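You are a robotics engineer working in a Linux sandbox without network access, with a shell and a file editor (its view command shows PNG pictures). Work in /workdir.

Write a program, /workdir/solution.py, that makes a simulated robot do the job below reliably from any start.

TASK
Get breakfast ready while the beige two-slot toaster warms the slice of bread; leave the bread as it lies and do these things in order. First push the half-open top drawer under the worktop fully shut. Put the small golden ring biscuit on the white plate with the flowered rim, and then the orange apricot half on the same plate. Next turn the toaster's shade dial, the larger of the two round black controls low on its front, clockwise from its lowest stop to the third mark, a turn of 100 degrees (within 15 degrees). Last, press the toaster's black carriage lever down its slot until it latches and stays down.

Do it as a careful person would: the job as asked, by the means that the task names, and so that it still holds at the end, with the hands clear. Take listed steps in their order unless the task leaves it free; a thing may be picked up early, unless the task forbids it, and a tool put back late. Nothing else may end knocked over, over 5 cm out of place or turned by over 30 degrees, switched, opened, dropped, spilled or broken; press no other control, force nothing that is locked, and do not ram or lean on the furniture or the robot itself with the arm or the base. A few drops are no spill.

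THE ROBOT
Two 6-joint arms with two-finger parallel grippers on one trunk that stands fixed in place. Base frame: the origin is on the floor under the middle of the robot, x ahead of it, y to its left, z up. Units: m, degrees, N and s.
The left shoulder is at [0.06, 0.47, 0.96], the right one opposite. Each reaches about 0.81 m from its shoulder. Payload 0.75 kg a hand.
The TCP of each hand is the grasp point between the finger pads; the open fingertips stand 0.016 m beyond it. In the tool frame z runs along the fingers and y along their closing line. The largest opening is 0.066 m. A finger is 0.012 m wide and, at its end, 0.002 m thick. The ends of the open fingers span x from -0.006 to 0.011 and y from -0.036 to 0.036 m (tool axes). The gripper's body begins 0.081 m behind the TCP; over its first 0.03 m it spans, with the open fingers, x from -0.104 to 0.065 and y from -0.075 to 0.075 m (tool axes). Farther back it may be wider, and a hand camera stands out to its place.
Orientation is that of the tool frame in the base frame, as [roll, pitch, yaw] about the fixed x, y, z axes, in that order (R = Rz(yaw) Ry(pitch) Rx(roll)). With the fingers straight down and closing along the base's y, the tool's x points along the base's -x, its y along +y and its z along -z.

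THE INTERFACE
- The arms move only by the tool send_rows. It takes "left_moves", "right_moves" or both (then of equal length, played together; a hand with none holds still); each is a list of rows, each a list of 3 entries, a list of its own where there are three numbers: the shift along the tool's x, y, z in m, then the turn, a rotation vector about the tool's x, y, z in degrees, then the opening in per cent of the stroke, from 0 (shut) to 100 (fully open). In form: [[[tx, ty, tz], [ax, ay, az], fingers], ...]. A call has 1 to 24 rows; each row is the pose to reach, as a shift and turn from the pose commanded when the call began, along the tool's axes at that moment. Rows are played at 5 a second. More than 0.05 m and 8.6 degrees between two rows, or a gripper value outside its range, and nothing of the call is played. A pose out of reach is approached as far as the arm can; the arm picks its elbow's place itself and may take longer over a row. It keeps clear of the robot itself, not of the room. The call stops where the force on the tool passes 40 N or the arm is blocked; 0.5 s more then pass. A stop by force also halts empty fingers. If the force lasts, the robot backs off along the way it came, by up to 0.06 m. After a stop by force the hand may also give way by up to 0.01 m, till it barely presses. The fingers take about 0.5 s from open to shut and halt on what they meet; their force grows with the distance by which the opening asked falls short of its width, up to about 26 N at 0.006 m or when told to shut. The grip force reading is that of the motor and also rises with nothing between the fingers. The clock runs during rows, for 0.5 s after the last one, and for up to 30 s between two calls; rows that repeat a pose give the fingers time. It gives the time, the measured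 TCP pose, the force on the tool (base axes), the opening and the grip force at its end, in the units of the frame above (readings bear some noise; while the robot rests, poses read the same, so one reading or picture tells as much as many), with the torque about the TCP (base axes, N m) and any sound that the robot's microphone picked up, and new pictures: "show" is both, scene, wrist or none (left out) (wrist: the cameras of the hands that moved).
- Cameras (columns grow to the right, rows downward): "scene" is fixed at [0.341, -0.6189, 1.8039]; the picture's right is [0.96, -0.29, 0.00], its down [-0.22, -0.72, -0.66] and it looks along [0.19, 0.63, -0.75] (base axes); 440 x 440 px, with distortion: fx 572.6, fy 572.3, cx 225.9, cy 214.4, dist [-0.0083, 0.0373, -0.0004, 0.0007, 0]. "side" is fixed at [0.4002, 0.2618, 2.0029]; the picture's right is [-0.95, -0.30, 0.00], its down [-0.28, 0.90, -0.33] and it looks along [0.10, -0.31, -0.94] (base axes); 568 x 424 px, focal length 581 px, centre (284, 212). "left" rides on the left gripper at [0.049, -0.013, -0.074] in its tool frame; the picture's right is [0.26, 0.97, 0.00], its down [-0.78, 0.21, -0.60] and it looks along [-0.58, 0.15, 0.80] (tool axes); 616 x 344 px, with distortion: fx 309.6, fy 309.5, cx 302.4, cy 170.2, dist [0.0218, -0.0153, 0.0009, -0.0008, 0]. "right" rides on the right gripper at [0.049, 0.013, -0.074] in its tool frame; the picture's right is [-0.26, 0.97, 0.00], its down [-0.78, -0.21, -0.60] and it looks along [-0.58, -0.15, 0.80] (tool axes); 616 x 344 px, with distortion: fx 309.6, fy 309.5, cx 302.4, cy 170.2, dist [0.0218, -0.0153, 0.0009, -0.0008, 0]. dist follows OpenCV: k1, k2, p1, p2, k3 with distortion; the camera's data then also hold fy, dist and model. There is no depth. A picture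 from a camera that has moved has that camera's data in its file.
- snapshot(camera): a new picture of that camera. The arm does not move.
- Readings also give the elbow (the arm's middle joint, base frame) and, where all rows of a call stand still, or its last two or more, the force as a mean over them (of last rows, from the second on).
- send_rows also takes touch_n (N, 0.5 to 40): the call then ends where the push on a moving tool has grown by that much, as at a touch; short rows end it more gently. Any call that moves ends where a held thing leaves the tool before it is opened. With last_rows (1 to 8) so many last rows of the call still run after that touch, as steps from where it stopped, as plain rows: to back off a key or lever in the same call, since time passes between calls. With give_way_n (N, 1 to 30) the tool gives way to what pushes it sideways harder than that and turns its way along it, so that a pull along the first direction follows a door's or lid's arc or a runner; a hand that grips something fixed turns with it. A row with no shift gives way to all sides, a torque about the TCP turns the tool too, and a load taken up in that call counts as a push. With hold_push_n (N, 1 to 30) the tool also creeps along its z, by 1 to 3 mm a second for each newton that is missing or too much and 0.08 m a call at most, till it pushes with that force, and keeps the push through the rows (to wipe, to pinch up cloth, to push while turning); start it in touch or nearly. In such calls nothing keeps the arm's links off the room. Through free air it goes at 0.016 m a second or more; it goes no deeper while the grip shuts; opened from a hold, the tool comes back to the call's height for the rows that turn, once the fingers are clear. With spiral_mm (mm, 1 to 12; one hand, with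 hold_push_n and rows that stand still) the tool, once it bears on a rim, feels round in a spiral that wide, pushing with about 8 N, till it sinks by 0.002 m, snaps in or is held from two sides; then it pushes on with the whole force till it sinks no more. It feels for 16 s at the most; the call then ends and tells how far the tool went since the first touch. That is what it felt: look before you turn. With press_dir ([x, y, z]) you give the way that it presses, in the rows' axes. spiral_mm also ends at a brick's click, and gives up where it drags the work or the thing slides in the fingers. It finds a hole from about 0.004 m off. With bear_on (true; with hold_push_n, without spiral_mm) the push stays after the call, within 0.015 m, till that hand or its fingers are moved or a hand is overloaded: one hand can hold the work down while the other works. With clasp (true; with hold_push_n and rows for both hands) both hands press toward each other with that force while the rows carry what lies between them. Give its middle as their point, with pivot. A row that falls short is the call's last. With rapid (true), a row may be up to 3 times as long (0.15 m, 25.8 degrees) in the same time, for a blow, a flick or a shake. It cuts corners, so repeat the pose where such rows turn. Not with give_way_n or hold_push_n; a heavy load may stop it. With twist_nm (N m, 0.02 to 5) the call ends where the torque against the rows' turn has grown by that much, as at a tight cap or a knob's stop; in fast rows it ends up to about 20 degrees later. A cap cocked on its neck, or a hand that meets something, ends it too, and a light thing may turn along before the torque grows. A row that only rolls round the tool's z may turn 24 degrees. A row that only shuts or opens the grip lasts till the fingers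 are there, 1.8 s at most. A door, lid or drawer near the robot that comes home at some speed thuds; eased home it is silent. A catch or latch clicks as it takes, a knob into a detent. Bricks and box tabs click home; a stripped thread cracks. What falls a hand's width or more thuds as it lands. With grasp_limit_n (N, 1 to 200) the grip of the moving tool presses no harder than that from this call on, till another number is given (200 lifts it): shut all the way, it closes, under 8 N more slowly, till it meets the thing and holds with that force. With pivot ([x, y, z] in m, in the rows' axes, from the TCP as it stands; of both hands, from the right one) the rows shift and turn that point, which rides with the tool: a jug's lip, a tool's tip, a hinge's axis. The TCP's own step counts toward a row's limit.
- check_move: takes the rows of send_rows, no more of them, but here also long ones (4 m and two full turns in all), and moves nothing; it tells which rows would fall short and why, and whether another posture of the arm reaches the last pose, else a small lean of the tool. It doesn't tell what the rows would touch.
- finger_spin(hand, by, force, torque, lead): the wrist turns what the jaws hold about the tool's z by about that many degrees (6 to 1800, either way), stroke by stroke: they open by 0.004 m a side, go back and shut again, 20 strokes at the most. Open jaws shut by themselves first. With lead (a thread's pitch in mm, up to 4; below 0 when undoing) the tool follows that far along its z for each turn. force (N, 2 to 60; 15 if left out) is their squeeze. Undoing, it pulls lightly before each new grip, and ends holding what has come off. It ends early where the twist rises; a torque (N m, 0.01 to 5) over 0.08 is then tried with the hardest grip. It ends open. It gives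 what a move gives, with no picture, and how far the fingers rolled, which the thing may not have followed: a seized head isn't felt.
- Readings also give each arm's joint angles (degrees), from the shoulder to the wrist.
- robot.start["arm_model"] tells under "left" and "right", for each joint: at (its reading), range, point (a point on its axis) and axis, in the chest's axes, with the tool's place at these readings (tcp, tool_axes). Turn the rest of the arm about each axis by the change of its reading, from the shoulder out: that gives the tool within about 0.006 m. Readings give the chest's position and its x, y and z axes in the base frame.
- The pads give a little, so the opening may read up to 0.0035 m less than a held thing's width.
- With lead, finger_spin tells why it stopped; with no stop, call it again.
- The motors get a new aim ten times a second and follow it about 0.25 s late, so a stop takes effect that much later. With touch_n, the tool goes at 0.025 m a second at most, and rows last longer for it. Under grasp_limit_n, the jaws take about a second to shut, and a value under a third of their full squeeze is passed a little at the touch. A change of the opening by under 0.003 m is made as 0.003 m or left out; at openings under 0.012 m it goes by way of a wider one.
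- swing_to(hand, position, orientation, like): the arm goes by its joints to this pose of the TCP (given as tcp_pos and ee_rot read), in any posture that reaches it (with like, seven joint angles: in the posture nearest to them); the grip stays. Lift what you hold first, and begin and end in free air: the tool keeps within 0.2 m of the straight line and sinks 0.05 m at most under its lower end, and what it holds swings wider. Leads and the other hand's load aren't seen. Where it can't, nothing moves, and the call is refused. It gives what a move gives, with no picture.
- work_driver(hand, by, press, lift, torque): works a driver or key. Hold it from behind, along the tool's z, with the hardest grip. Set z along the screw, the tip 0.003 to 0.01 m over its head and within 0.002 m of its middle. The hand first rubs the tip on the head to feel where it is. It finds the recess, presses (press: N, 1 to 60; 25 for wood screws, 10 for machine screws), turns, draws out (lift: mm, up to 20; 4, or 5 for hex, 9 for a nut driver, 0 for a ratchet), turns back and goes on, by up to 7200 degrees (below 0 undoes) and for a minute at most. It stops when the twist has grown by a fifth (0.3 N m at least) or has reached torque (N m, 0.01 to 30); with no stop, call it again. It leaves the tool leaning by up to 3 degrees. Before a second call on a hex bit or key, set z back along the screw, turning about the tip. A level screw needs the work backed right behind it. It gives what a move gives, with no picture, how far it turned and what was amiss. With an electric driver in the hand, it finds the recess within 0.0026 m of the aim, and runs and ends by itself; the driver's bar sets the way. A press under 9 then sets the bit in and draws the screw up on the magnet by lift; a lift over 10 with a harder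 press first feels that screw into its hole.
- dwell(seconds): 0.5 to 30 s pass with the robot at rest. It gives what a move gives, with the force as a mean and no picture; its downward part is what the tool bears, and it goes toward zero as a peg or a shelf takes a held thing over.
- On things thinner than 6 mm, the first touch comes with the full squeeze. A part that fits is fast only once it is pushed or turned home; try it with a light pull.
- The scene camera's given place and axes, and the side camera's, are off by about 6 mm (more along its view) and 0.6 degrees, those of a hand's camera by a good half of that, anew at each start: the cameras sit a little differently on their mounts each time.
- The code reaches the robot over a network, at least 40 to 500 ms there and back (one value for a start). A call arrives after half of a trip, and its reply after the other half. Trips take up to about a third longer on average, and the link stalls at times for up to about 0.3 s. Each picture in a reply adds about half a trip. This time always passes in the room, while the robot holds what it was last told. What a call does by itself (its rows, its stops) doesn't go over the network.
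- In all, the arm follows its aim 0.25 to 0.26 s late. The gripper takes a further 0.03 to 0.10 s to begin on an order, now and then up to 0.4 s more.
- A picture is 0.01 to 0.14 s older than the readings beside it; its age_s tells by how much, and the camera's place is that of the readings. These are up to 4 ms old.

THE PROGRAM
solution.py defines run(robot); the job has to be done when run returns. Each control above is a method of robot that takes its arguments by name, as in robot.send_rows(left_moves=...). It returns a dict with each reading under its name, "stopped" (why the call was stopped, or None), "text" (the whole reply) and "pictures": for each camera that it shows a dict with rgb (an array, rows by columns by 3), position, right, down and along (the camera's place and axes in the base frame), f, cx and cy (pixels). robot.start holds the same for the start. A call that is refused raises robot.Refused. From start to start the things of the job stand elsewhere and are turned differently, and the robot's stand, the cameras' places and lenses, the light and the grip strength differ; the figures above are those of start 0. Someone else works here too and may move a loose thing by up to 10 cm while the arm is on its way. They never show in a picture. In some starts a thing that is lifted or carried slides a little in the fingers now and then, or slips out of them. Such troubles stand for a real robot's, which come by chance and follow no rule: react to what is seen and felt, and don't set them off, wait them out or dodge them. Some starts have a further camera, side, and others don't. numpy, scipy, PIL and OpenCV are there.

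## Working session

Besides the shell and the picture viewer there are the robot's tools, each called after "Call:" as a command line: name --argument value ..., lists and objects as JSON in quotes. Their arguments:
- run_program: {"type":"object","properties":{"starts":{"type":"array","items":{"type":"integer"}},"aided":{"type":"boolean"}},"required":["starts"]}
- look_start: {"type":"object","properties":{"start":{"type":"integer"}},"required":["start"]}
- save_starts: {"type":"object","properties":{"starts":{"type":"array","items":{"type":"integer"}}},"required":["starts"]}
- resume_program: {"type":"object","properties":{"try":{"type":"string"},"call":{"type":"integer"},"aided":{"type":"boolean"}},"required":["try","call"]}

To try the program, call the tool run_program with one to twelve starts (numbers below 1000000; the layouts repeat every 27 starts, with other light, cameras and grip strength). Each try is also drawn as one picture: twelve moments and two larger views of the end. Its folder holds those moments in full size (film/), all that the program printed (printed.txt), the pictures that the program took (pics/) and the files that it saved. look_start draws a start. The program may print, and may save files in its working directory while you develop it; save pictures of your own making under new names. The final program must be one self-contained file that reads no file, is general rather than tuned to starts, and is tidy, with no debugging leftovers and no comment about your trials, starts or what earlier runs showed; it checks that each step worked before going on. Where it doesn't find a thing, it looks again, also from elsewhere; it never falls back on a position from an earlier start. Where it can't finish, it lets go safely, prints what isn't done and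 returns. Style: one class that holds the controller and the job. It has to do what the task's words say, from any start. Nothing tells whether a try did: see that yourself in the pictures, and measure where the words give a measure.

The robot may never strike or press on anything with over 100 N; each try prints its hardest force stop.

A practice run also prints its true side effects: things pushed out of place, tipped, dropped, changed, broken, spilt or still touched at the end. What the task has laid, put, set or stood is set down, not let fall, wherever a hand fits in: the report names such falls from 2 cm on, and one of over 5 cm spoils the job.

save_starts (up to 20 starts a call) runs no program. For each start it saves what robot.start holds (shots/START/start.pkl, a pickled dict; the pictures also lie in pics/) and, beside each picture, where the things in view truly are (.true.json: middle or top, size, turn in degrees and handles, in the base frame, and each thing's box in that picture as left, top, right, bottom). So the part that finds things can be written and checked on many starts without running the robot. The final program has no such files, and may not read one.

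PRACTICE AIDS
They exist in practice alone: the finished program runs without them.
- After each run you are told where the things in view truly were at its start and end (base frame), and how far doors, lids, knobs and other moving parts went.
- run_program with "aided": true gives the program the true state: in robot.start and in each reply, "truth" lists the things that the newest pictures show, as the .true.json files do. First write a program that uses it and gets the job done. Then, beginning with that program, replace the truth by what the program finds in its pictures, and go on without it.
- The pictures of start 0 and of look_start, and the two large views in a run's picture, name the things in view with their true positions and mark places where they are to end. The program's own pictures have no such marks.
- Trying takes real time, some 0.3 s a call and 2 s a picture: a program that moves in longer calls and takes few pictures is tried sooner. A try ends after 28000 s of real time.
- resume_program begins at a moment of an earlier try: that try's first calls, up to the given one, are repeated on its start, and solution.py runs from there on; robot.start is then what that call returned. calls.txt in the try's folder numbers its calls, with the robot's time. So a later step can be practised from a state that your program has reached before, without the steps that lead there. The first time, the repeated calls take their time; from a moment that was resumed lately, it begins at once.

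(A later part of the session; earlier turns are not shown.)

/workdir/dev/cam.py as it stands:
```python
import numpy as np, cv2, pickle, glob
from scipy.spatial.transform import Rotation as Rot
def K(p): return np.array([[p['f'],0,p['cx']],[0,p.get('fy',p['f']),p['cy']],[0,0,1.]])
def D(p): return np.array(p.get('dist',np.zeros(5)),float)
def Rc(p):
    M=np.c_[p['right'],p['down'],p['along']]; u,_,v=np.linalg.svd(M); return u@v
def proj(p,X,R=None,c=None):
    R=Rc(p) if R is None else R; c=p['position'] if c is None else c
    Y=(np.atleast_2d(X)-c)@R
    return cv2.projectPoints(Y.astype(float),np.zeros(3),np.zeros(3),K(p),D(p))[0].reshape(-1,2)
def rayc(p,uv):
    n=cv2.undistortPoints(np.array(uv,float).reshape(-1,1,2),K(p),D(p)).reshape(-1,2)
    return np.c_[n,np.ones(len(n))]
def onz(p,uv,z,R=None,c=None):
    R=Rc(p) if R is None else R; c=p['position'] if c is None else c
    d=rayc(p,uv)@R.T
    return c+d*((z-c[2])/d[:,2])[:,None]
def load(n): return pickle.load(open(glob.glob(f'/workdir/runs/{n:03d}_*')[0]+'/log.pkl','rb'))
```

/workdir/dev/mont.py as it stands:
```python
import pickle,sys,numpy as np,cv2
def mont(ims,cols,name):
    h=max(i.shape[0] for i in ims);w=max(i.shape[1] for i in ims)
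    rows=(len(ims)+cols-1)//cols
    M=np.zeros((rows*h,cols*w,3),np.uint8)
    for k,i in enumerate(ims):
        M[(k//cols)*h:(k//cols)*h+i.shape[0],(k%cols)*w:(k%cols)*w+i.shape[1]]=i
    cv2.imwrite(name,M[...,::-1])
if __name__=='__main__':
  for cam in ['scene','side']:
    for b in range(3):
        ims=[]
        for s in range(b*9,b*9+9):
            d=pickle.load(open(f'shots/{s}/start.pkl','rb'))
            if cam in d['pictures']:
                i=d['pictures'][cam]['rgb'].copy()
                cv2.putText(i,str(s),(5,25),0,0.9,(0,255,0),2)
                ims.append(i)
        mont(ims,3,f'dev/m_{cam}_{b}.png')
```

Call:
run_program --starts '[0,7,9]' --aided true

```text
start 0: the program ran to its end; ended at 71 s after 37 calls; force stops 0; side effects: none; picture: runs/004_start0/film.png
truly, at the start (base frame, m): top right sink run drawer middle [0.732, -0.206, 0.778], slid to 0.09 (shut 0.0, open 0.475); ring biscuit middle [0.696, 0.261, 0.915], turned -159.0 degrees; floral plate middle [0.66, 0.1, 0.92], turned 90.0 degrees; apricot half middle [0.609, -0.094, 0.918], turned 25.0 degrees; toaster browning dial middle [0.692, -0.15, 0.948], turned to 0.0 degrees (shut 0.0, open 250.0); toaster lever middle [0.801, -0.12, 1.036], slid to -0.0 (shut 0.0, open 0.076); tongs middle [0.635, 0.506, 0.925], turned 90.0 degrees
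truly, at the end (base frame, m): top right sink run drawer middle [0.732, -0.206, 0.778], slid to 0.09 (shut 0.0, open 0.475); ring biscuit middle [0.696, 0.261, 0.915], turned -159.0 degrees; floral plate middle [0.655, 0.096, 0.92], turned 83.0 degrees; apricot half middle [0.609, -0.094, 0.918], turned 25.0 degrees; toaster browning dial middle [0.692, -0.15, 0.948], turned to 0.0 degrees (shut 0.0, open 250.0); toaster lever middle [0.801, -0.12, 1.036], slid to -0.0 (shut 0.0, open 0.076); waffle iron switch middle [0.76, 0.16, 0.928], slid to -0.0 (shut 0.0, open 0.014); toaster cancel button middle [0.695, -0.09, 0.948], slid to -0.0 (shut 0.0, open 0.002); blue wrapped sweet middle [0.645, -0.037, 0.766], turned 44.0 degrees; red wrapped sweet middle [0.624, -0.117, 0.766], turned -135.0 degrees; waffle iron lid middle [0.875, 0.18, 0.991], turned to -0.0 degrees (shut 0.0, open 102.0); waffle iron middle [0.88, 0.18, 0.946], turned -90.0 degrees; tongs middle [0.635, 0.506, 0.925], turned 90.0 degrees; toaster middle [0.832, -0.12, 1.005], turned -90.0 degrees; green wrapped sweet middle [0.62, -0.196, 0.766], turned 2.0 degrees; blue wrapped sweet middle [0.691, -0.175, 0.766], turned -160.0 degrees
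truly, parts that move: top right sink run drawer slides from 0 (shut) to 475 (open) mm: 90 at the start, 90 to 90 on the way, 90 at the end; toaster browning dial turns from 0 (shut) to 250 (open) degrees: 0 at the start, 0 to 0 on the way, 0 at the end; toaster lever slides from 0 (shut) to 76 (open) mm: -0 at the start, -0 to -0 on the way, -0 at the end; toaster cancel button slides from 0 (shut) to 2 (open) mm: -0 at the start, -0 to -0 on the way, -0 at the end; waffle iron switch slides from 0 (shut) to 14 (open) mm: -0 at the start, -0 to -0 on the way, -0 at the end; blender speed dial turns from 0 (shut) to 120 (open) degrees: 0 at the start, 0 to 0 on the way, 0 at the end; second right sink run drawer slides from 0 (shut) to 475 (open) mm: 0 at the start, 0 to 0 on the way, 0 at the end; waffle iron lid turns from 0 (shut) to 102 (open) degrees: -0 at the start, -0 to -0 on the way, -0 at the end
 -0.6] F [13.6, 13.2, 0.5] w 0.0659 0.1 q [39.4, 14.0, 0.0, 90.7, -22.9, 32.1, 28.8]  
23 move t 42.7 p [ 0.5167 -0.0528  1.0327] dp [-5.3 -2.8 -5.3] dr [-2.4  1.5 -0.8] F [-14.9, -14.4, -5.2] w 0.0659 0.0 q [43.7, 23.8, 0.0, 74.4, -6.7, 34.9, 7.7]  
24 move t 46.9 p [ 0.2972 -0.4608  1.1685] dp [-2.8  9.2 10.5] dr [-1.6  1.9 -0.3] F [-0.3, 1.5, -9.3] w 0.0659 0.1 q [3.5, -18.1, 0.0, 87.7, -1.6, 112.4, 3.1]  
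25 move t 49.4 p [0.4487 0.3611 1.1192] dp [-1.3  1.1 -0.8] dr [0.4 0.3 0.3] F [-9.9, 3.6, -5.8] w 0.0659 0.0 q [15.9, -0.3, 0.0, 80.2, -0.5, 85.5, 1.0]  
26 move t 51.4 p [0.479  0.2616 1.0986] dp [-1.   1.6 -1.4] dr [0.4 0.2 0.3] F [-14.8, 8.7, -9.5] w 0.0659 0.0 q [26.8, 12.3, 0.0, 67.8, -0.8, 85.3, 2.0]  
27 move t 53.5 p [0.6244 0.2793 1.1011] dp [-7.3 -2.6  1.1] dr [ 0.3  0.1 -0.3] F [-13.4, 4.0, -4.6] w 0.0659 0.1 q [18.8, 44.1, 0.0, 16.2, -0.5, 95.0, 0.3]  
28 move t 55.3 p [0.6257 0.2798 1.0128] dp [ -4.8  -2.5 -20.5] dr [ 1.2  2.6 -0.4] F [23.6, -7.5, 4.8] w 0.0659 0.0 q [18.7, 27.4, 0.0, 65.9, -0.6, 54.6, 0.4]  
29 move t 56.9 p [0.6301 0.2784 0.9619] dp [ -8.6  -1.2 -20. ] dr [ 1.1  2.4 -0.5] F [19.3, -6.5, 0.3] w 0.0659 0.0 q [18.7, 26.5, 0.0, 80.1, -0.7, 34.1, 0.5]  
30 move t 58.5 p [0.646  0.273  0.9557] dp [-11.8  -0.4  -3.9] dr [ 0.8  1.1 -0.5] F [-17.2, 6.6, -0.4] w 0.0659 0.0 q [18.7, 29.6, 0.0, 76.6, -0.8, 33.1, 0.5]  
31 move t 60.1 p [0.6327 0.2779 0.9603] dp [ -6.   -1.7 -21.6] dr [ 1.1  2.2 -0.5] F [19.2, -7.3, -2.3] w 0.0659 0.1 q [18.7, 27.0, 0.0, 79.6, -0.8, 33.8, 0.5]  
32 move t 61.5 p [0.6484 0.2727 0.9971] dp [-9.4 -0.7 -2.5] dr [ 0.6  0.7 -0.5] F [-20.4, 6.4, -4.9] w 0.0659 0.1 q [18.7, 28.0, 0.0, 71.5, -0.7, 39.4, 0.4]  
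33 move t 63.6 p [0.6088 0.1698 1.0799] dp [  6.1  34.  -25.1] dr [-1.4 -3.8  3.4] F [-12.5, 7.3, -4.9] w 0.0659 0.0 q [28.9, 47.0, 0.0, 16.5, -0.7, 87.5, -0.1]  
34 move t 65.6 p [0.6129 0.1672 0.9903] dp [ 11.3  30.7 -48. ] dr [-0.  -1.6  3.2] F [24.3, -12.9, 2.8] w 0.0659 0.0 q [28.9, 32.9, 0.0, 62.5, -0.9, 48.2, 0.2]  
35 move t 67.2 p [0.6224 0.1636 0.9502] dp [ 13.5  31.7 -36.7] dr [-0.6 -2.9  3.2] F [17.2, -9.3, 4.9] w 0.0659 0.1 q [28.8, 32.9, 0.0, 74.1, -1.5, 28.3, 0.5]  
36 move t 68.5 p [0.6373 0.1557 0.956 ] dp [ 11.3  34.4 -28.6] dr [-1.  -3.4  3.3] F [-20.3, 11.8, -2.5] w 0.0659 0.0 q [28.8, 35.8, 0.0, 68.0, -1.3, 30.8, 0.5]  
37 move t 70.7 p [0.5139 0.1245 0.9993] dp [ 13.9  24.5 -50.7] dr [-0.1 -2.3  3.1] F [15.8, -10.7, -1.5] w 0.0659 0.0 q [37.8, 17.7, 0.0, 87.7, -3.1, 32.7, 2.3]

start 7: the program ran to its end; ended at 66 s after 37 calls; force stops 0; side effects: none; picture: runs/004_start7/film.png
truly, at the start (base frame, m): top right sink run drawer middle [0.732, -0.206, 0.778], slid to 0.09 (shut 0.0, open 0.475); ring biscuit middle [0.675, 0.249, 0.915], turned 114.0 degrees; floral plate middle [0.66, 0.1, 0.92], turned 90.0 degrees; apricot half middle [0.614, -0.105, 0.918], turned -175.0 degrees; toaster browning dial middle [0.692, -0.15, 0.948], turned to 0.0 degrees (shut 0.0, open 250.0); toaster lever middle [0.801, -0.12, 1.036], slid to -0.0 (shut 0.0, open 0.076); tongs middle [0.635, 0.506, 0.925], turned 90.0 degrees
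truly, at the end (base frame, m): top right sink run drawer middle [0.732, -0.206, 0.778], slid to 0.09 (shut 0.0, open 0.475); ring biscuit middle [0.675, 0.249, 0.915], turned 114.0 degrees; floral plate middle [0.659, 0.103, 0.92], turned 92.0 degrees; apricot half middle [0.614, -0.105, 0.918], turned -175.0 degrees; toaster browning dial middle [0.692, -0.15, 0.948], turned to 0.0 degrees (shut 0.0, open 250.0); toaster lever middle [0.801, -0.12, 1.036], slid to -0.0 (shut 0.0, open 0.076); waffle iron switch middle [0.76, 0.16, 0.928], slid to -0.0 (shut 0.0, open 0.014); toaster cancel button middle [0.695, -0.09, 0.948], slid to -0.0 (shut 0.0, open 0.002); red wrapped sweet middle [0.624, -0.117, 0.766], turned -135.0 degrees; waffle iron lid middle [0.875, 0.18, 0.991], turned to -0.0 degrees (shut 0.0, open 102.0); waffle iron middle [0.88, 0.18, 0.946], turned -90.0 degrees; tongs middle [0.635, 0.506, 0.925], turned 90.0 degrees; toaster middle [0.832, -0.12, 1.005], turned -90.0 degrees; green wrapped sweet middle [0.62, -0.196, 0.766], turned 2.0 degrees
truly, parts that move: top right sink run drawer slides from 0 (shut) to 475 (open) mm: 90 at the start, 90 to 90 on the way, 90 at the end; toaster browning dial turns from 0 (shut) to 250 (open) degrees: 0 at the start, 0 to 0 on the way, 0 at the end; toaster lever slides from 0 (shut) to 76 (open) mm: -0 at the start, -0 to -0 on the way, -0 at the end; toaster cancel button slides from 0 (shut) to 2 (open) mm: -0 at the start, -0 to -0 on the way, -0 at the end; blender speed dial turns from 0 (shut) to 120 (open) degrees: 0 at the start, 0 to 0 on the way, 0 at the end; waffle iron switch slides from 0 (shut) to 14 (open) mm: -0 at the start, -0 to -0 on the way, -0 at the end; waffle iron lid turns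 from 0 (shut) to 102 (open) degrees: -0 at the start, -0 to -0 on the way, -0 at the end; right hot plate heat dial turns from 210 (shut) to 0 (open) degrees: 210 at the start, 210 to 210 on the way, 210 at the end
.1 -11.8] dr [-3.   1.8 -0.4] F [14.1, 13.7, 1.6] w 0.066 0.2 q [39.2, 15.3, 0.0, 88.5, -22.7, 32.3, 28.0]  
23 move t 40.1 p [ 0.5267 -0.0477  1.0331] dp [ 4.7  2.3 -4.9] dr [-2.4  1.1 -0.8] F [-14.8, -14.5, -5.8] w 0.066 0.2 q [43.3, 25.9, 0.0, 71.0, -6.4, 35.8, 7.1]  
24 move t 44.1 p [ 0.3049 -0.4591  1.1658] dp [ 4.9 10.9  7.8] dr [-1.4  1.6 -0.1] F [0.9, 1.4, -8.4] w 0.066 0.0 q [3.6, -17.1, 0.0, 87.4, -1.4, 111.5, 3.1]  
25 move t 46.5 p [0.4461 0.3614 1.121 ] dp [-3.9  1.4  1. ] dr [0.3 0.7 0.3] F [-14.6, 5.6, -9.9] w 0.066 0.2 q [15.9, -0.6, 0.0, 80.2, -0.4, 86.1, 1.2]  
26 move t 48.4 p [0.4804 0.262  1.1003] dp [0.4 2.  0.3] dr [0.3 0.1 0.3] F [-17.8, 9.2, -12.1] w 0.066 0.2 q [26.6, 12.4, 0.0, 67.4, -0.6, 85.5, 1.7]  
27 move t 50.4 p [0.6085 0.2684 1.0975] dp [-2.2 -1.5 -2.5] dr [ 0.5  0.5 -0.5] F [-29.1, 11.0, -16.2] w 0.066 0.0 q [20.6, 35.5, 0.0, 33.2, -1.2, 87.0, 1.8]  
28 move t 52.1 p [0.6107 0.2691 1.015 ] dp [  1.2  -1.2 -18.3] dr [ 0.9  1.9 -0. ] F [23.3, -9.8, 5.0] w 0.066 0.2 q [20.6, 24.6, 0.0, 70.2, -2.0, 52.4, 3.2]  
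29 move t 53.5 p [0.6183 0.2677 0.9691] dp [  0.6   0.1 -12.8] dr [ 0.6  1.4 -0.2] F [15.0, -7.1, 2.4] w 0.066 0.0 q [20.5, 24.3, 0.0, 82.8, -3.1, 32.5, 4.2]  
30 move t 55.0 p [0.6339 0.2623 0.9557] dp [-2.9  0.9 -3.9] dr [ 0.4  0.9 -0.1] F [-18.1, 6.2, -0.6] w 0.066 0.1 q [20.4, 28.0, 0.0, 79.6, -3.0, 31.5, 4.1]  
31 move t 56.4 p [0.6211 0.2669 0.962 ] dp [  3.4  -0.7 -19.9] dr [ 0.7  1.6 -0.1] F [19.5, -7.6, -2.6] w 0.066 0.0 q [20.4, 25.3, 0.0, 82.4, -3.0, 32.1, 4.2]  
32 move t 57.7 p [0.6357 0.2622 0.9955] dp [-1.1  0.8 -4.1] dr [0.3 0.4 0. ] F [-20.7, 7.7, -5.8] w 0.066 0.0 q [20.4, 26.1, 0.0, 74.9, -2.8, 37.6, 3.9]  
33 move t 59.5 p [0.6124 0.1711 1.0691] dp [  9.7  35.3 -35.9] dr [-0.9 -3.   4. ] F [-12.1, 6.8, -4.6] w 0.066 0.0 q [28.7, 48.6, 0.0, 15.4, -1.0, 87.9, 0.3]  
34 move t 61.2 p [0.616  0.1678 0.99  ] dp [ 14.4  31.3 -48.3] dr [-0.4 -2.2  3.8] F [24.5, -13.1, 3.6] w 0.066 0.0 q [28.9, 33.1, 0.0, 62.5, -1.4, 47.4, 1.0]  
35 move t 62.7 p [0.6255 0.1619 0.9525] dp [ 16.6  30.  -34.4] dr [-1.  -3.2  3.7] F [14.0, -7.8, 3.8] w 0.066 0.0 q [28.9, 33.3, 0.0, 73.2, -1.9, 28.3, 1.4]  
36 move t 63.9 p [0.6411 0.1532 0.9558] dp [ 15.1  31.9 -28.8] dr [-1.3 -3.5  3.6] F [-22.7, 11.4, -2.5] w 0.066 0.1 q [28.8, 36.8, 0.0, 66.6, -1.4, 31.0, 1.1]  
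37 move t 66.0 p [0.5179 0.1234 1.0011] dp [ 17.9  23.4 -48.9] dr [-0.6 -3.   3.7] F [17.3, -10.9, -1.1] w 0.066 0.1 q [37.8, 18.0, 0.0, 87.2, -3.7, 32.2, 3.3]

start 9: the program ran to its end; ended at 72 s after 37 calls; force stops 0; side effects: none; picture: runs/004_start9/film.png
truly, at the start (base frame, m): top right sink run drawer middle [0.732, -0.206, 0.778], slid to 0.09 (shut 0.0, open 0.475); ring biscuit middle [0.601, 0.28, 0.915], turned 114.0 degrees; floral plate middle [0.66, 0.1, 0.92], turned 90.0 degrees; apricot half middle [0.599, -0.073, 0.918], turned 55.0 degrees; toaster browning dial middle [0.692, -0.15, 0.948], turned to 0.0 degrees (shut 0.0, open 250.0); toaster lever middle [0.801, -0.12, 1.036], slid to -0.0 (shut 0.0, open 0.076); tongs middle [0.635, 0.506, 0.925], turned 90.0 degrees
truly, at the end (base frame, m): top right sink run drawer middle [0.732, -0.206, 0.778], slid to 0.09 (shut 0.0, open 0.475); ring biscuit middle [0.601, 0.28, 0.915], turned 114.0 degrees; floral plate middle [0.66, 0.1, 0.92], turned 90.0 degrees; apricot half middle [0.599, -0.073, 0.918], turned 55.0 degrees; toaster browning dial middle [0.692, -0.15, 0.948], turned to 0.0 degrees (shut 0.0, open 250.0); toaster lever middle [0.801, -0.12, 1.036], slid to -0.0 (shut 0.0, open 0.076); waffle iron switch middle [0.76, 0.16, 0.928], slid to -0.0 (shut 0.0, open 0.014); toaster cancel button middle [0.695, -0.09, 0.948], slid to -0.0 (shut 0.0, open 0.002); blue wrapped sweet middle [0.645, -0.037, 0.766], turned 44.0 degrees; red wrapped sweet middle [0.624, -0.117, 0.766], turned -135.0 degrees; waffle iron lid middle [0.875, 0.18, 0.991], turned to -0.0 degrees (shut 0.0, open 102.0); waffle iron middle [0.88, 0.18, 0.946], turned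 -90.0 degrees; tongs middle [0.635, 0.506, 0.925], turned 90.0 degrees; toaster middle [0.832, -0.12, 1.005], turned -90.0 degrees; green wrapped sweet middle [0.62, -0.196, 0.766], turned 2.0 degrees; blue wrapped sweet middle [0.691, -0.175, 0.766], turned -160.0 degrees
truly, parts that move: top right sink run drawer slides from 0 (shut) to 475 (open) mm: 90 at the start, 90 to 90 on the way, 90 at the end; toaster browning dial turns from 0 (shut) to 250 (open) degrees: 0 at the start, 0 to 0 on the way, 0 at the end; toaster lever slides from 0 (shut) to 76 (open) mm: -0 at the start, -0 to -0 on the way, -0 at the end; toaster cancel button slides from 0 (shut) to 2 (open) mm: -0 at the start, -0 to -0 on the way, -0 at the end; waffle iron switch slides from 0 (shut) to 14 (open) mm: -0 at the start, -0 to -0 on the way, -0 at the end; blender speed dial turns from 0 (shut) to 120 (open) degrees: 0 at the start, 0 to 0 on the way, 0 at the end; waffle iron lid turns from 0 (shut) to 102 (open) degrees: -0 at the start, -0 to -0 on the way, -0 at the end; second right sink run drawer slides from 0 (shut) to 475 (open) mm: 0 at the start, 0 to 0 on the way, 0 at the end
 -15.2] dr [-3.4  3.  -0.8] F [14.4, 13.9, 1.5] w 0.0659 0.1 q [39.6, 13.1, 0.0, 91.7, -22.8, 32.8, 29.0]  
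23 move t 43.6 p [ 0.5112 -0.0562  1.034 ] dp [-10.8  -6.2  -4. ] dr [-2.5  1.9 -0.9] F [-15.2, -14.2, -5.3] w 0.0659 0.0 q [43.8, 22.6, 0.0, 75.8, -6.9, 35.1, 8.4]  
24 move t 47.8 p [ 0.293  -0.4652  1.1707] dp [-7.   4.8 12.7] dr [-1.7  2.7 -0.3] F [1.8, 0.4, -8.8] w 0.0659 0.0 q [2.5, -18.4, 0.0, 87.5, -1.7, 113.6, 2.1]  
25 move t 50.3 p [0.447  0.3601 1.1204] dp [-3.   0.1  0.4] dr [0.3 0.5 0.3] F [-12.0, 4.5, -7.9] w 0.0659 0.0 q [16.1, -0.4, 0.0, 80.1, -0.5, 85.9, 1.2]  
26 move t 52.3 p [0.4784 0.261  1.0996] dp [-1.6  1.  -0.4] dr [0.3 0.3 0. ] F [-15.3, 8.5, -11.1] w 0.0659 0.2 q [26.8, 12.3, 0.0, 67.6, -0.6, 85.5, 1.8]  
27 move t 54.2 p [0.5354 0.3    1.1052] dp [-1.3 -0.9  5.2] dr [ 0.  -0.2 -0.3] F [1.8, -2.2, 6.6] w 0.0659 0.0 q [20.0, 12.6, 0.0, 68.5, -0.9, 73.8, 1.8]  
28 move t 56.0 p [0.5373 0.3008 1.0182] dp [  1.8  -0.5 -15.1] dr [ 0.9  1.7 -0.3] F [17.5, -7.4, 2.5] w 0.0659 0.0 q [20.0, 8.7, 0.0, 93.2, -1.6, 45.1, 2.4]  
29 move t 57.6 p [0.5452 0.2992 0.9824] dp [1.5 0.6 0.5] dr [0.2 0.  0. ] F [5.3, -0.9, 5.7] w 0.0659 0.2 q [20.0, 8.7, 0.0, 104.1, -3.6, 25.4, 4.6]  
30 move t 59.3 p [0.5594 0.2944 0.9583] dp [-3.4  2.  -1.3] dr [0.3 0.4 0. ] F [-12.2, 5.5, 1.0] w 0.0659 0.0 q [19.9, 13.3, 0.0, 102.4, -3.7, 22.9, 4.8]  
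31 move t 60.9 p [0.5464 0.299  0.9672] dp [  2.7   0.4 -14.7] dr [0.6 1.3 0.1] F [16.8, -5.6, -3.4] w 0.0659 0.0 q [20.0, 10.5, 0.0, 104.1, -3.7, 24.9, 4.7]  
32 move t 62.3 p [0.5616 0.2931 0.998 ] dp [-1.2  0.7 -1.6] dr [0.1 0.2 0.1] F [-15.4, 5.6, -4.6] w 0.0659 0.0 q [20.0, 10.8, 0.0, 98.0, -2.9, 29.5, 4.0]  
33 move t 64.4 p [0.5967 0.1648 1.0877] dp [ -6.   29.  -17.3] dr [-1.1 -2.9  2.8] F [-13.1, 7.6, -5.0] w 0.0659 0.0 q [29.9, 46.0, 0.0, 16.6, -0.8, 89.4, 0.3]  
34 move t 66.3 p [0.6006 0.1625 0.995 ] dp [ -1.   26.  -43.3] dr [ 0.6 -0.8  2.6] F [24.7, -13.6, 2.7] w 0.0659 0.1 q [30.0, 31.4, 0.0, 63.7, -1.5, 49.4, 0.9]  
35 move t 67.9 p [0.6084 0.1579 0.952 ] dp [ -0.5  26.  -34.9] dr [ 0.  -1.7  2.2] F [17.4, -11.2, 1.8] w 0.0659 0.1 q [29.9, 31.4, 0.0, 75.6, -1.4, 29.7, 0.6]  
36 move t 69.4 p [0.6239 0.1493 0.9643] dp [ -2.1  28.  -20.3] dr [-0.7 -2.8  2.3] F [-19.1, 11.3, -2.5] w 0.0659 0.1 q [29.8, 33.8, 0.0, 69.6, -1.2, 32.0, 0.5]  
37 move t 71.6 p [0.4995 0.1214 1.0068] dp [ -0.5  21.4 -43.2] dr [ 0.4 -1.5  2.4] F [12.7, -9.9, -2.9] w 0.0659 0.0 q [39.1, 15.9, 0.0, 88.4, -3.5, 34.8, 3.2]
```

```bash
cd /workdir; cat > dev/show.py <<'E'
import sys,glob,cv2,numpy as np
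sys.path.insert(0,'/workdir/dev')
from mont import mont
# usage: show.py run_start cam cols scale idx...
a=sys.argv[1].split('_')
run=glob.glob(f'/workdir/runs/{int(a[0]):03d}_'+(f'start{a[1]}' if len(a)>1 else '*'))[0]; cam=sys.argv[2]; cols=int(sys.argv[3]); k=float(sys.argv[4])
fs=sorted(sum([glob.glob(f'{run}/pics/*_{c}.png') for c in cam.split(',')],[]))
if len(sys.argv)>5:
    S=set()
    for x in sys.argv[5:]:
        x=x.split('-'); S|=set(range(int(x[0]),int(x[-1])+1))
    fs=[f for f in fs if int(f.split('/')[-1][:3]) in S]
ims=[]
for f in fs:
    i=cv2.imread(f)[...,::-1]
    if f.endswith('left.png') or f.endswith('right.png'): i=i[::-1,::-1]
    i=cv2.resize(np.ascontiguousarray(i),None,fx=k,fy=k,interpolation=cv2.INTER_CUBIC if k>1 else cv2.INTER_AREA)
    cv2.putText(i,f.split('/')[-1][:5],(5,20),0,0.6,(0,255,0),2); ims.append(i)
mont(ims,cols,'/workdir/dev/a.png')
E
sed -i 's/^def load.*/def load(n,s=None): return pickle.load(open(glob.glob(f"\/workdir\/runs\/{n:03d}_"+("*" if s is None else f"start{s}"))[0]+"\/log.pkl","rb"))/' dev/cam.py
python3 dev/show.py 4_0 right,left 5 0.6 1-8 9 10 14 15 18 19 22 23 24-36
```

```text
(no output)
```

View /workdir/dev/a.png

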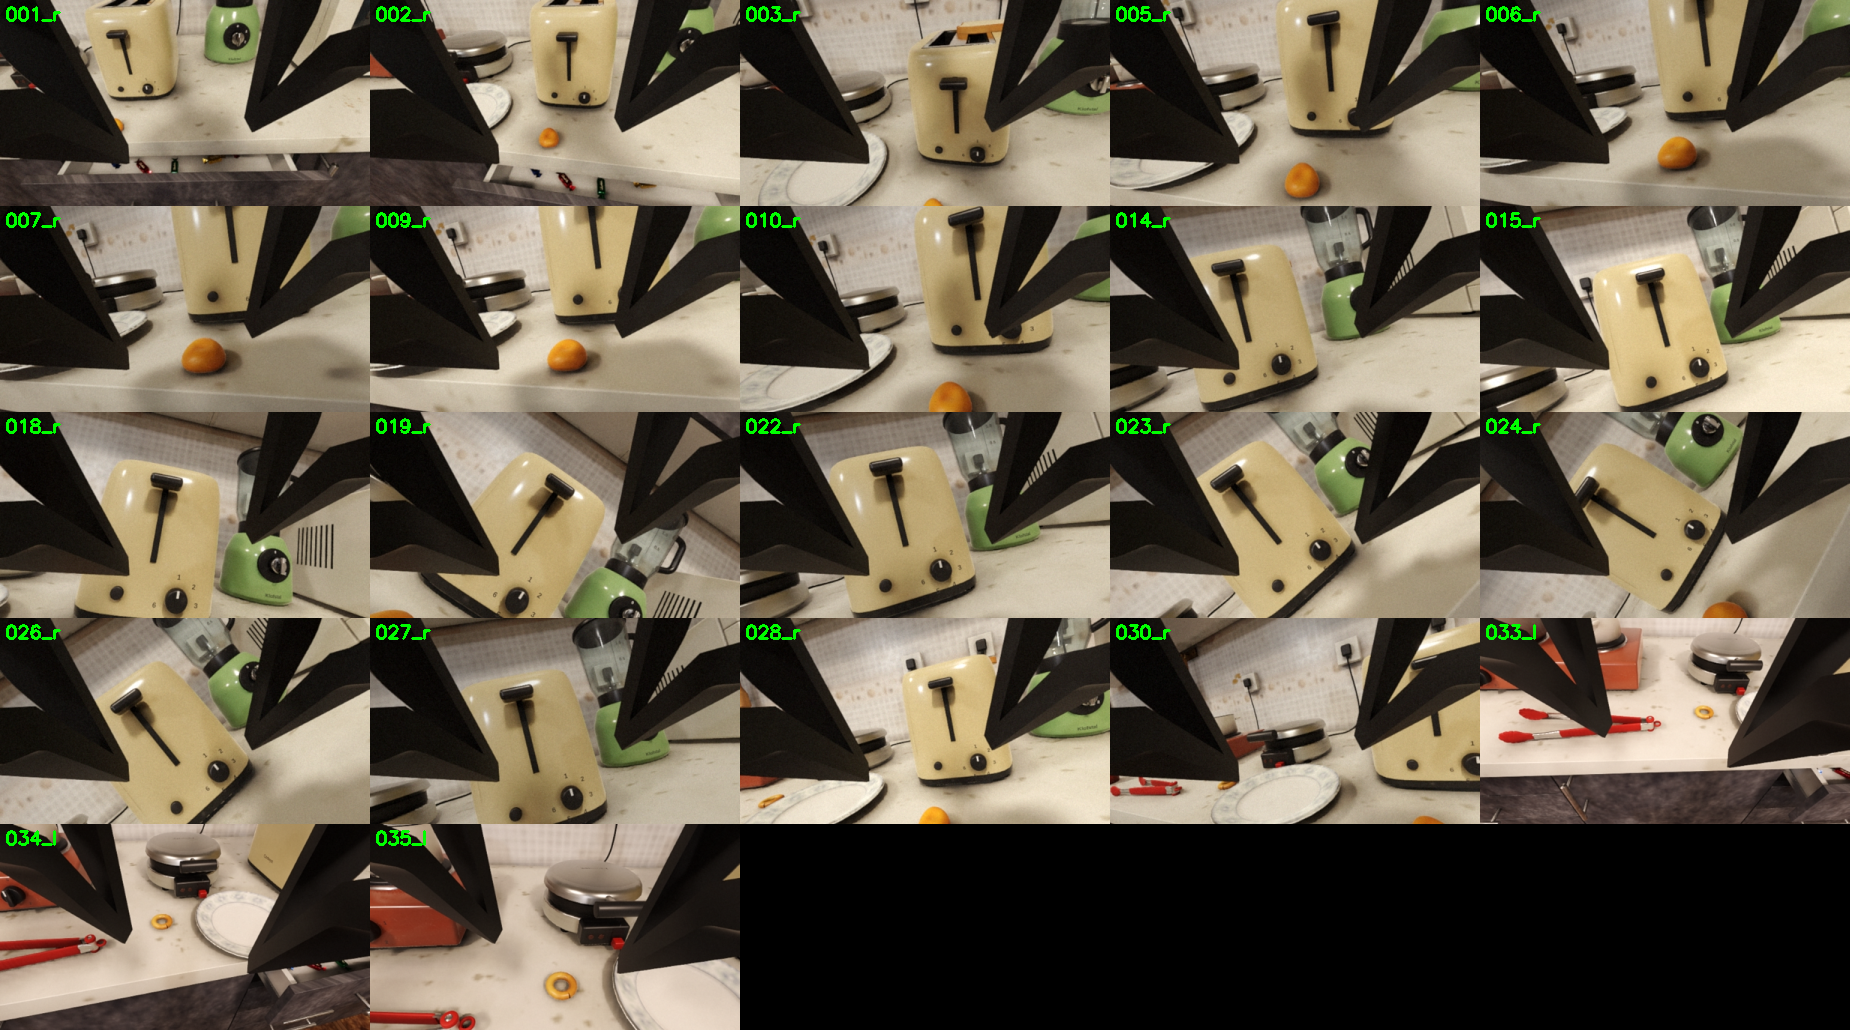

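```bash
cd /workdir; cat > dev/ba.py <<'E'
import sys; sys.path.insert(0,'dev')
from cam import *; from kin import *
from scipy.optimize import least_squares
from scipy.sparse import lil_matrix
np.set_printoptions(suppress=True,linewidth=200)
def blobs(rgb):
    g=cv2.GaussianBlur(rgb[...,0].astype(np.float32),(0,0),0.7)
    bg=cv2.morphologyEx(g,cv2.MORPH_CLOSE,cv2.getStructuringElement(cv2.MORPH_ELLIPSE,(71,71)))
    m=((g<0.55*bg)).astype(np.uint8)
    out=[]
    for c in cv2.findContours(m,cv2.RETR_LIST,cv2.CHAIN_APPROX_NONE)[0]:
        a=cv2.contourArea(c)
        if a<25 or len(c)<8: continue
        h=cv2.convexHull(c); M=cv2.moments(h); e=cv2.fitEllipse(c)
        if a/M['m00']>0.85 and min(e[1])/max(e[1])>0.65 and abs(np.pi/4*e[1][0]*e[1][1]/M['m00']-1)<0.08: out.append((M['m10']/M['m00'],M['m01']/M['m00'],min(e[1])))
    return np.array(out).reshape(-1,3)
def food(rgb,uv):
    f=cv2.GaussianBlur(rgb.astype(np.float32),(0,0),0.7)
    m=(((f[...,0]-f[...,2])/(f[...,0]+5)>0.55)&(f[...,0]>90)&(f[...,1]>0.4*f[...,0])).astype(np.uint8)
    best=None
    for c in cv2.findContours(m,cv2.RETR_EXTERNAL,cv2.CHAIN_APPROX_NONE)[0]:
        h=cv2.convexHull(c); M=cv2.moments(h)
        x,y,w,hh=cv2.boundingRect(c)
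        if M['m00']<200 or M['m00']>9000 or x<=0 or y<=0 or y+hh>=344: continue
        p=np.array([M['m10'],M['m01']])/M['m00']
        if np.linalg.norm(p-uv)<70 and (best is None or np.linalg.norm(p-uv)<np.linalg.norm(best-uv)): best=p
    return best
def solve(run,s,h,skip=()):
    L=load(run,s); T={t['name']:t for t in L[0][1]['truth']}
    V=[(i,r) for i,(t,r,c) in enumerate(L) if i>0 and h in r.get('pictures',{}) and i not in skip]
    P=[r['pictures'][h] for i,r in V]
    sift=cv2.SIFT_create(contrastThreshold=0.02)
    F=[]
    mean=np.max([p['rgb'].max(2) for p in P],0); free=cv2.erode((cv2.GaussianBlur(mean,(0,0),1)>75).astype(np.uint8),np.ones((13,13)))
    for p in P:
        g=cv2.cvtColor(p['rgb'],cv2.COLOR_RGB2GRAY); g=cv2.resize(cv2.GaussianBlur(g,(0,0),0.6),None,fx=1,fy=1)
        k,d=sift.detectAndCompute(g,free); F.append((np.array([a.pt for a in k]),d))
    par={}
    def find(a):
        while par.setdefault(a,a)!=a: a=par[a]
        return a
    bf=cv2.BFMatcher()
    for a in range(len(P)):
        for b in range(a+1,len(P)):
            m=[x for x,y in bf.knnMatch(F[a][1],F[b][1],k=2) if x.distance<0.72*y.distance]
            if len(m)<14: continue
            A=rayc(P[a],F[a][0][[x.queryIdx for x in m]])[:,:2]; B=rayc(P[b],F[b][0][[x.trainIdx for x in m]])[:,:2]
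            E,inl=cv2.findEssentialMat(A,B,np.eye(3),cv2.RANSAC,0.999,1.0/310)
            if inl is None or inl.sum()<12: continue
            for x,o in zip(m,inl.ravel()):
                if o: par[find((a,x.queryIdx))]=find((b,x.trainIdx))
    tr={}
    for k in list(par): tr.setdefault(find(k),[]).append(k)
    R0=[Rc(p) for p in P]; C0=np.array([p['position'] for p in P])
    obs=[];X=[]
    for t in tr.values():
        if len(t)<3 or len({a for a,_ in t})<len(t): continue
        d=np.array([R0[a]@rayc(P[a],F[a][0][k])[0] for a,k in t]); d/=np.linalg.norm(d,axis=1)[:,None]
        c=C0[[a for a,_ in t]]
        if np.ptp(c,axis=0).max()<0.04: continue
        M=np.eye(3)-d[:,:,None]*d[:,None,:]; x=np.linalg.solve(M.sum(0)+1e-6*np.eye(3),(M@c[:,:,None]).sum(0))[:,0]
        dep=((x-c)*d).sum(1)
        if dep.min()<0.08 or dep.max()>1.2: x=c.mean(0)+d.mean(0)*0.4
        for a,k in t: obs.append((a,len(X),*rayc(P[a],F[a][0][k])[0,:2],1))
        X.append(x)
    nf=len(X)
    dial=np.array(T['toaster browning dial']['centre']); anch=[dial,dial+[0.0035,0.06,0],np.array(T['apricot half']['centre']),np.array(T['ring biscuit']['centre'])]
    for a,p in enumerate(P):
        B=blobs(p['rgb'])
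        for j,dia in((0,0.022),(1,0.012)):
            uv=proj(p,anch[j])[0]; sz=310*dia/np.linalg.norm(anch[j]-p['position'])
            ok=[b for b in B if np.linalg.norm(b[:2]-uv)<55 and 0.78<b[2]/sz<1.25]
            if len(ok)==1 and h=='right': obs.append((a,nf+j,*rayc(p,ok[0][:2])[0,:2],2))
        for j in (2,3):
            if (anch[j]-p['position'])@p['along']>0.05:
                u=food(p['rgb'],proj(p,anch[j])[0])
                if u is not None: obs.append((a,nf+j,*rayc(p,u)[0,:2],.5))
    obs=np.array(obs); ci=obs[:,0].astype(int); pi=obs[:,1].astype(int); n=len(P)
    R0=Rot.from_matrix(R0)
    def res(x):
        c=x[:6*n].reshape(n,6); Y=np.r_[x[6*n:].reshape(-1,3),anch]
        R=Rot.from_rotvec(c[:,:3])*R0
        y=R[ci].inv().apply(Y[pi]-(C0+c[:,3:])[ci])
        return np.r_[((y[:,:2]/y[:,2:]-obs[:,2:4])*310*obs[:,4:5]).ravel(),(c/[.15,.15,.15,.04,.04,.04]).ravel()]
    S=lil_matrix((2*len(obs)+6*n,6*n+3*nf))
    for k in range(len(obs)):
        S[2*k:2*k+2,6*ci[k]:6*ci[k]+6]=1
        if pi[k]<nf: S[2*k:2*k+2,6*n+3*pi[k]:6*n+3*pi[k]+3]=1
    for k in range(6*n): S[2*len(obs)+k,k]=1
    x=np.r_[np.zeros(6*n),np.ravel(X)]
    from scipy.optimize._numdiff import approx_derivative, group_columns
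    from scipy.sparse import diags, identity
    from scipy.sparse.linalg import spsolve
    S=S.tocsr(); G=group_columns(S); lam=1e-3
    for sc in [10]*6+[3]*6+[1]*25:
        r=res(x); cost=lambda r:np.log1p((r/sc)**2).sum()
        Jm=approx_derivative(res,x,method='2-point',sparsity=(S,G)); w=1/(1+(r/sc)**2)
        H=(Jm.T@diags(w)@Jm).tocsc(); g=Jm.T@(w*r)
        for _ in range(8):
            d=spsolve(H+lam*diags(H.diagonal()+1),-g)
            if cost(res(x+d))<cost(r): x=x+d; lam=max(lam/5,1e-8); break
            lam*=6
    r=res(x)[:2*len(obs)].reshape(-1,2); e=np.linalg.norm(r,axis=1)
    c=x[:6*n].reshape(n,6)
    out=[]
    for a,(i,rp) in enumerate(V):
        out.append(dict(i=i,rep={k:v for k,v in rp.items() if k!='pictures'},R=(Rot.from_rotvec(c[a,:3])*R0[a]).as_matrix(),c=C0[a]+c[a,3:],R0=R0[a].as_matrix(),c0=C0[a],n=int(((ci==a)&(e<1.5)).sum()),na=int(((ci==a)&(pi>=nf)).sum())))
    print('pts',nf,'median err',np.median(e).round(2),'anchor err',np.median(e[pi>=nf]).round(2))
    pickle.dump(out,open(f'dev/ba_{run}_{s}_{h}.pkl','wb'))
    return out
if __name__=='__main__':
  for s in (0,7,9):
    for o in solve(4,s,'right'):
        E=Rot.from_matrix(o['R']@o['R0'].T); tcp=np.array(o['rep']['right_tcp_pos'])
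        print(s,o['i'],o['n'],o['na'],'rot',E.as_rotvec(degrees=True).round(1),'tcp',((E.apply(tcp-o['c0'])+o['c']-tcp)*1e3).round(1),np.array(o['rep']['right_joint angles'])[J].round())
E
time python3 dev/ba.py
```

```text
pts 172 median err 0.37 anchor err 0.43
0 1 3 2 rot [ 1.2 -2.8 -3. ] tcp [14.1 -5.8 -3.1] [33.  3. 81. -4. 83. 13.]
0 2 15 3 rot [ 0.2 -1.4 -5.5] tcp [3.1 6.6 9.7] [40. 23. 52. -3. 91. 10.]
0 3 14 1 rot [ 0.8 -0.3 -5.8] tcp [ 4.2  7.4 12.5] [36. 45. 14. -2. 97.  3.]
0 4 34 2 rot [ 1.2 -0.3 -3.4] tcp [-0.1  9.2  9.2] [36. 26. 67. -3. 55.  5.]
0 5 40 2 rot [ 1.8 -0.  -2.2] tcp [-3.1 12.2  8.9] [36. 26. 80. -4. 35.  6.]
0 6 34 2 rot [ 1.9 -0.1 -2.1] tcp [-4.2 12.3  8.2] [36. 29. 77. -4. 34.  6.]
0 7 36 2 rot [ 1.9  0.1 -2.2] tcp [-4.5 11.9  9.6] [36. 26. 80. -4. 35.  6.]
0 8 49 1 rot [ 1.8  0.1 -2.5] tcp [-3.5 11.3  9. ] [36. 28. 72. -4. 40.  5.]
0 9 59 2 rot [ 3.4 -2.  -1.1] tcp [-2.9 15.4 14.6] [ 46.  20.  84. -47.  50.  68.]
0 10 55 2 rot [ 3.5 -1.7 -0.4] tcp [-4.2 17.3 13. ] [ 43.  25.  82. -54.  43.  74.]
0 11 52 2 rot [ 3.4 -1.6 -0.2] tcp [-5.3 17.6 12.7] [ 40.  23.  87. -56.  40.  74.]
0 12 44 2 rot [ 3.7 -1.9 -0.2] tcp [-5.3 16.5 13.6] [ 46.  29.  75. -54.  47.  73.]
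0 13 60 2 rot [ 3.5 -1.8 -0.3] tcp [-4.9 17.3 12.8] [ 43.  27.  81. -55.  44.  74.]
0 14 31 1 rot [ 3.8 -3.   0.4] tcp [-4.5 19.  13.8] [ 46.  34.  70. -64.  58.  59.]
0 15 29 0 rot [ 3.7 -3.9  1.2] tcp [-4.9 20.9 13.3] [ 48.  42.  62. -73.  71.  42.]
0 16 34 1 rot [ 3.8 -2.9  0.5] tcp [-5.1 18.7 13.9] [ 46.  36.  69. -64.  58.  59.]
0 17 44 2 rot [ 3.6 -1.7  0.2] tcp [-6.1 17.6 12.7] [ 42.  30.  79. -60.  42.  77.]
0 18 41 2 rot [ 3.5 -0.1  0.6] tcp [-8.7 17.4 10. ] [ 38.  25.  88. -63.  23. 101.]
0 19 35 2 rot [2.7 2.1 1.2] tcp [-12.4  17.2   4.3] [  34.   23.   96. -119.   10.  171.]
0 20 38 2 rot [ 3.4 -0.1  0.4] tcp [-7.7 17.5 10.5] [ 38.  23.  88. -61.  24.  98.]
0 21 53 2 rot [ 3.6 -1.7 -0. ] tcp [-5.2 17.6 12.9] [ 42.  28.  77. -58.  44.  74.]
0 22 51 3 rot [ 2.7 -0.2 -1.3] tcp [-3.6 13.  12.3] [ 39.  14.  91. -23.  32.  29.]
0 23 37 3 rot [ 2.6  0.8 -2.1] tcp [-3.6 11.6 12. ] [44. 24. 74. -7. 35.  8.]
pts 155 median err 0.3 anchor err 0.65
7 1 10 3 rot [ 2.6  2.  -1.1] tcp [-5.   3.6 -5. ] [33.  3. 81. -4. 83. 13.]
7 2 12 3 rot [2.  1.7 0. ] tcp [-6.9 -1.7 -4.1] [40. 23. 52. -3. 91. 10.]
7 3 21 1 rot [2.  1.6 1.3] tcp [-4.7 -5.1 -1.2] [34. 46. 13. -1. 96.  2.]
7 4 40 2 rot [ 2.7  1.8 -1.4] tcp [-1.4 -7.5 -2. ] [34. 27. 66. -2. 55.  2.]
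7 5 47 3 rot [ 2.6  1.6 -2.5] tcp [  3.1 -11.4  -3. ] [34. 26. 79. -2. 34.  3.]
7 6 29 2 rot [ 2.4  1.5 -2.9] tcp [ -4.5 -12.5  -1. ] [34. 30. 76. -2. 33.  3.]
7 7 43 3 rot [ 2.8  1.8 -2.4] tcp [  3.  -11.7  -2.6] [34. 27. 79. -2. 34.  3.]
7 8 36 1 rot [ 2.6  1.6 -2. ] tcp [  1.1 -11.   -2.3] [34. 28. 71. -2. 40.  3.]
7 9 44 1 rot [ 1.5  2.3 -3.1] tcp [ -1.8 -13.8  -9.9] [ 46.  20.  83. -46.  50.  67.]
7 10 48 2 rot [ 1.7  1.9 -3.5] tcp [  0.1 -16.7  -9.3] [ 43.  26.  80. -55.  43.  74.]
7 11 36 0 rot [ 1.9  1.6 -3.8] tcp [  0.1 -17.8  -8.7] [ 40.  25.  85. -56.  39.  75.]
7 12 46 1 rot [ 1.7  2.1 -3.2] tcp [  0.7 -17.2  -9.7] [ 45.  30.  74. -54.  46.  73.]
7 13 45 1 rot [ 1.8  1.8 -3.5] tcp [  0.6 -17.5  -9.1] [ 42.  28.  80. -55.  43.  74.]
7 14 36 0 rot [ 1.7  2.  -3.3] tcp [ -1.  -17.7 -10.7] [ 45.  35.  68. -64.  58.  58.]
7 15 37 1 rot [ 1.6  2.1 -3.4] tcp [ -0.  -18.5 -12.3] [ 48.  43.  60. -73.  70.  42.]
7 16 40 1 rot [ 1.7  2.  -3.4] tcp [ -0.2 -18.  -10.7] [ 45.  38.  67. -64.  58.  58.]
7 17 35 1 rot [ 1.9  1.6 -3.5] tcp [  0.9 -18.4  -9.1] [ 42.  31.  77. -59.  42.  76.]
7 18 42 2 rot [ 2.   1.3 -4. ] tcp [  3.4 -20.7  -5.8] [ 37.  26.  86. -63.  22. 101.]
7 19 38 1 rot [ 2.5  0.3 -4.5] tcp [  8.3 -23.1  -1. ] [  34.   24.   94. -119.   10.  176.]
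7 20 36 1 rot [ 2.2  1.5 -3.8] tcp [  2.8 -20.2  -6.6] [ 38.  24.  86. -60.  24.  98.]
7 21 40 0 rot [ 2.   1.8 -3.3] tcp [  0.4 -18.3  -9.1] [ 42.  30.  75. -57.  43.  74.]
7 22 46 3 rot [ 2.2  1.9 -2.7] tcp [  0.4 -12.7  -6.6] [ 39.  15.  88. -23.  32.  28.]
7 23 40 2 rot [ 1.8  1.9 -2.1] tcp [  2.2 -10.7  -5.6] [43. 26. 71. -6. 36.  7.]
pts 195 median err 0.44 anchor err 0.33
9 1 6 2 rot [ 3.4  0.5 -1.8] tcp [5.  1.  5.9] [33.  2. 81. -3. 82. 13.]
9 2 22 3 rot [ 2.7  0.6 -2.6] tcp [1.6 6.5 7.3] [40. 23. 52. -3. 91. 10.]
9 3 34 2 rot [ 2.6  0.2 -2.3] tcp [ 0.6  7.7 11.2] [38. 45. 14. -3. 98.  5.]
9 4 63 2 rot [ 2.9  0.7 -2.5] tcp [-1.6  4.8  8.9] [38. 27. 67. -5. 56.  8.]
9 5 48 2 rot [ 2.9  0.8 -2.6] tcp [-3.1  3.4  9.4] [38. 26. 81. -8. 36. 12.]
9 6 36 2 rot [ 3.   0.9 -2.5] tcp [-2.4  3.   9.3] [38. 28. 78. -8. 34. 12.]
9 7 49 2 rot [ 2.9  0.9 -2.5] tcp [-2.4  3.5  9.6] [38. 26. 81. -8. 35. 12.]
9 8 55 1 rot [ 3.   0.9 -2.4] tcp [-2.9  3.2  9.2] [38. 27. 73. -7. 41. 10.]
9 9 69 1 rot [ 3.3  1.1 -1.4] tcp [-4.6  6.   7.7] [ 46.  18.  85. -46.  50.  68.]
9 10 48 1 rot [ 3.4  1.1 -1.1] tcp [-6.2  4.6  5.6] [ 43.  24.  84. -55.  44.  74.]
9 11 28 1 rot [ 3.2  1.1 -1.3] tcp [-5.7  4.7  6.3] [ 40.  22.  89. -56.  40.  74.]
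9 12 35 2 rot [ 3.4  1.1 -1.1] tcp [-5.3  5.1  5.6] [ 46.  28.  77. -54.  47.  74.]
9 13 54 1 rot [ 3.5  1.  -1.1] tcp [-6.   4.6  5.7] [ 43.  26.  83. -55.  44.  74.]
9 14 31 1 rot [ 3.4  0.6 -0.7] tcp [-5.8  5.8  2.2] [ 46.  33.  72. -64.  58.  59.]
9 15 40 0 rot [ 3.3  0.3 -0.4] tcp [-4.5  6.1 -1.4] [ 48.  40.  64. -73.  71.  43.]
9 16 28 1 rot [ 3.3  0.6 -0.8] tcp [-5.9  5.8  2.4] [ 46.  35.  71. -64.  58.  59.]
9 17 38 1 rot [ 3.3  1.2 -1.1] tcp [-6.7  4.4  5.8] [ 42.  28.  80. -59.  42.  76.]
9 18 37 2 rot [ 3.6  1.5 -0.8] tcp [-6.6  1.5  6.9] [ 38.  24.  90. -64.  23. 102.]
9 19 40 2 rot [ 3.   2.9 -0.8] tcp [-8.2 -2.7  2.3] [  34.   22.   97. -118.   10.  174.]
9 20 36 2 rot [ 3.7  1.4 -0.8] tcp [-6.3  1.4  6.8] [ 38.  22.  90. -60.  24.  98.]
9 21 38 2 rot [ 3.4  1.1 -1. ] tcp [-5.6  4.7  5.5] [ 42.  27.  79. -57.  44.  75.]
9 22 40 2 rot [ 3.2  0.8 -2. ] tcp [-4.3  4.7  9. ] [ 40.  13.  92. -23.  33.  29.]
9 23 50 2 rot [ 3.2  1.3 -2. ] tcp [-1.9  2.8  9.4] [44. 23. 76. -7. 35.  8.]
real	0m41.567s
user	0m43.191s
sys	0m1.035s
```

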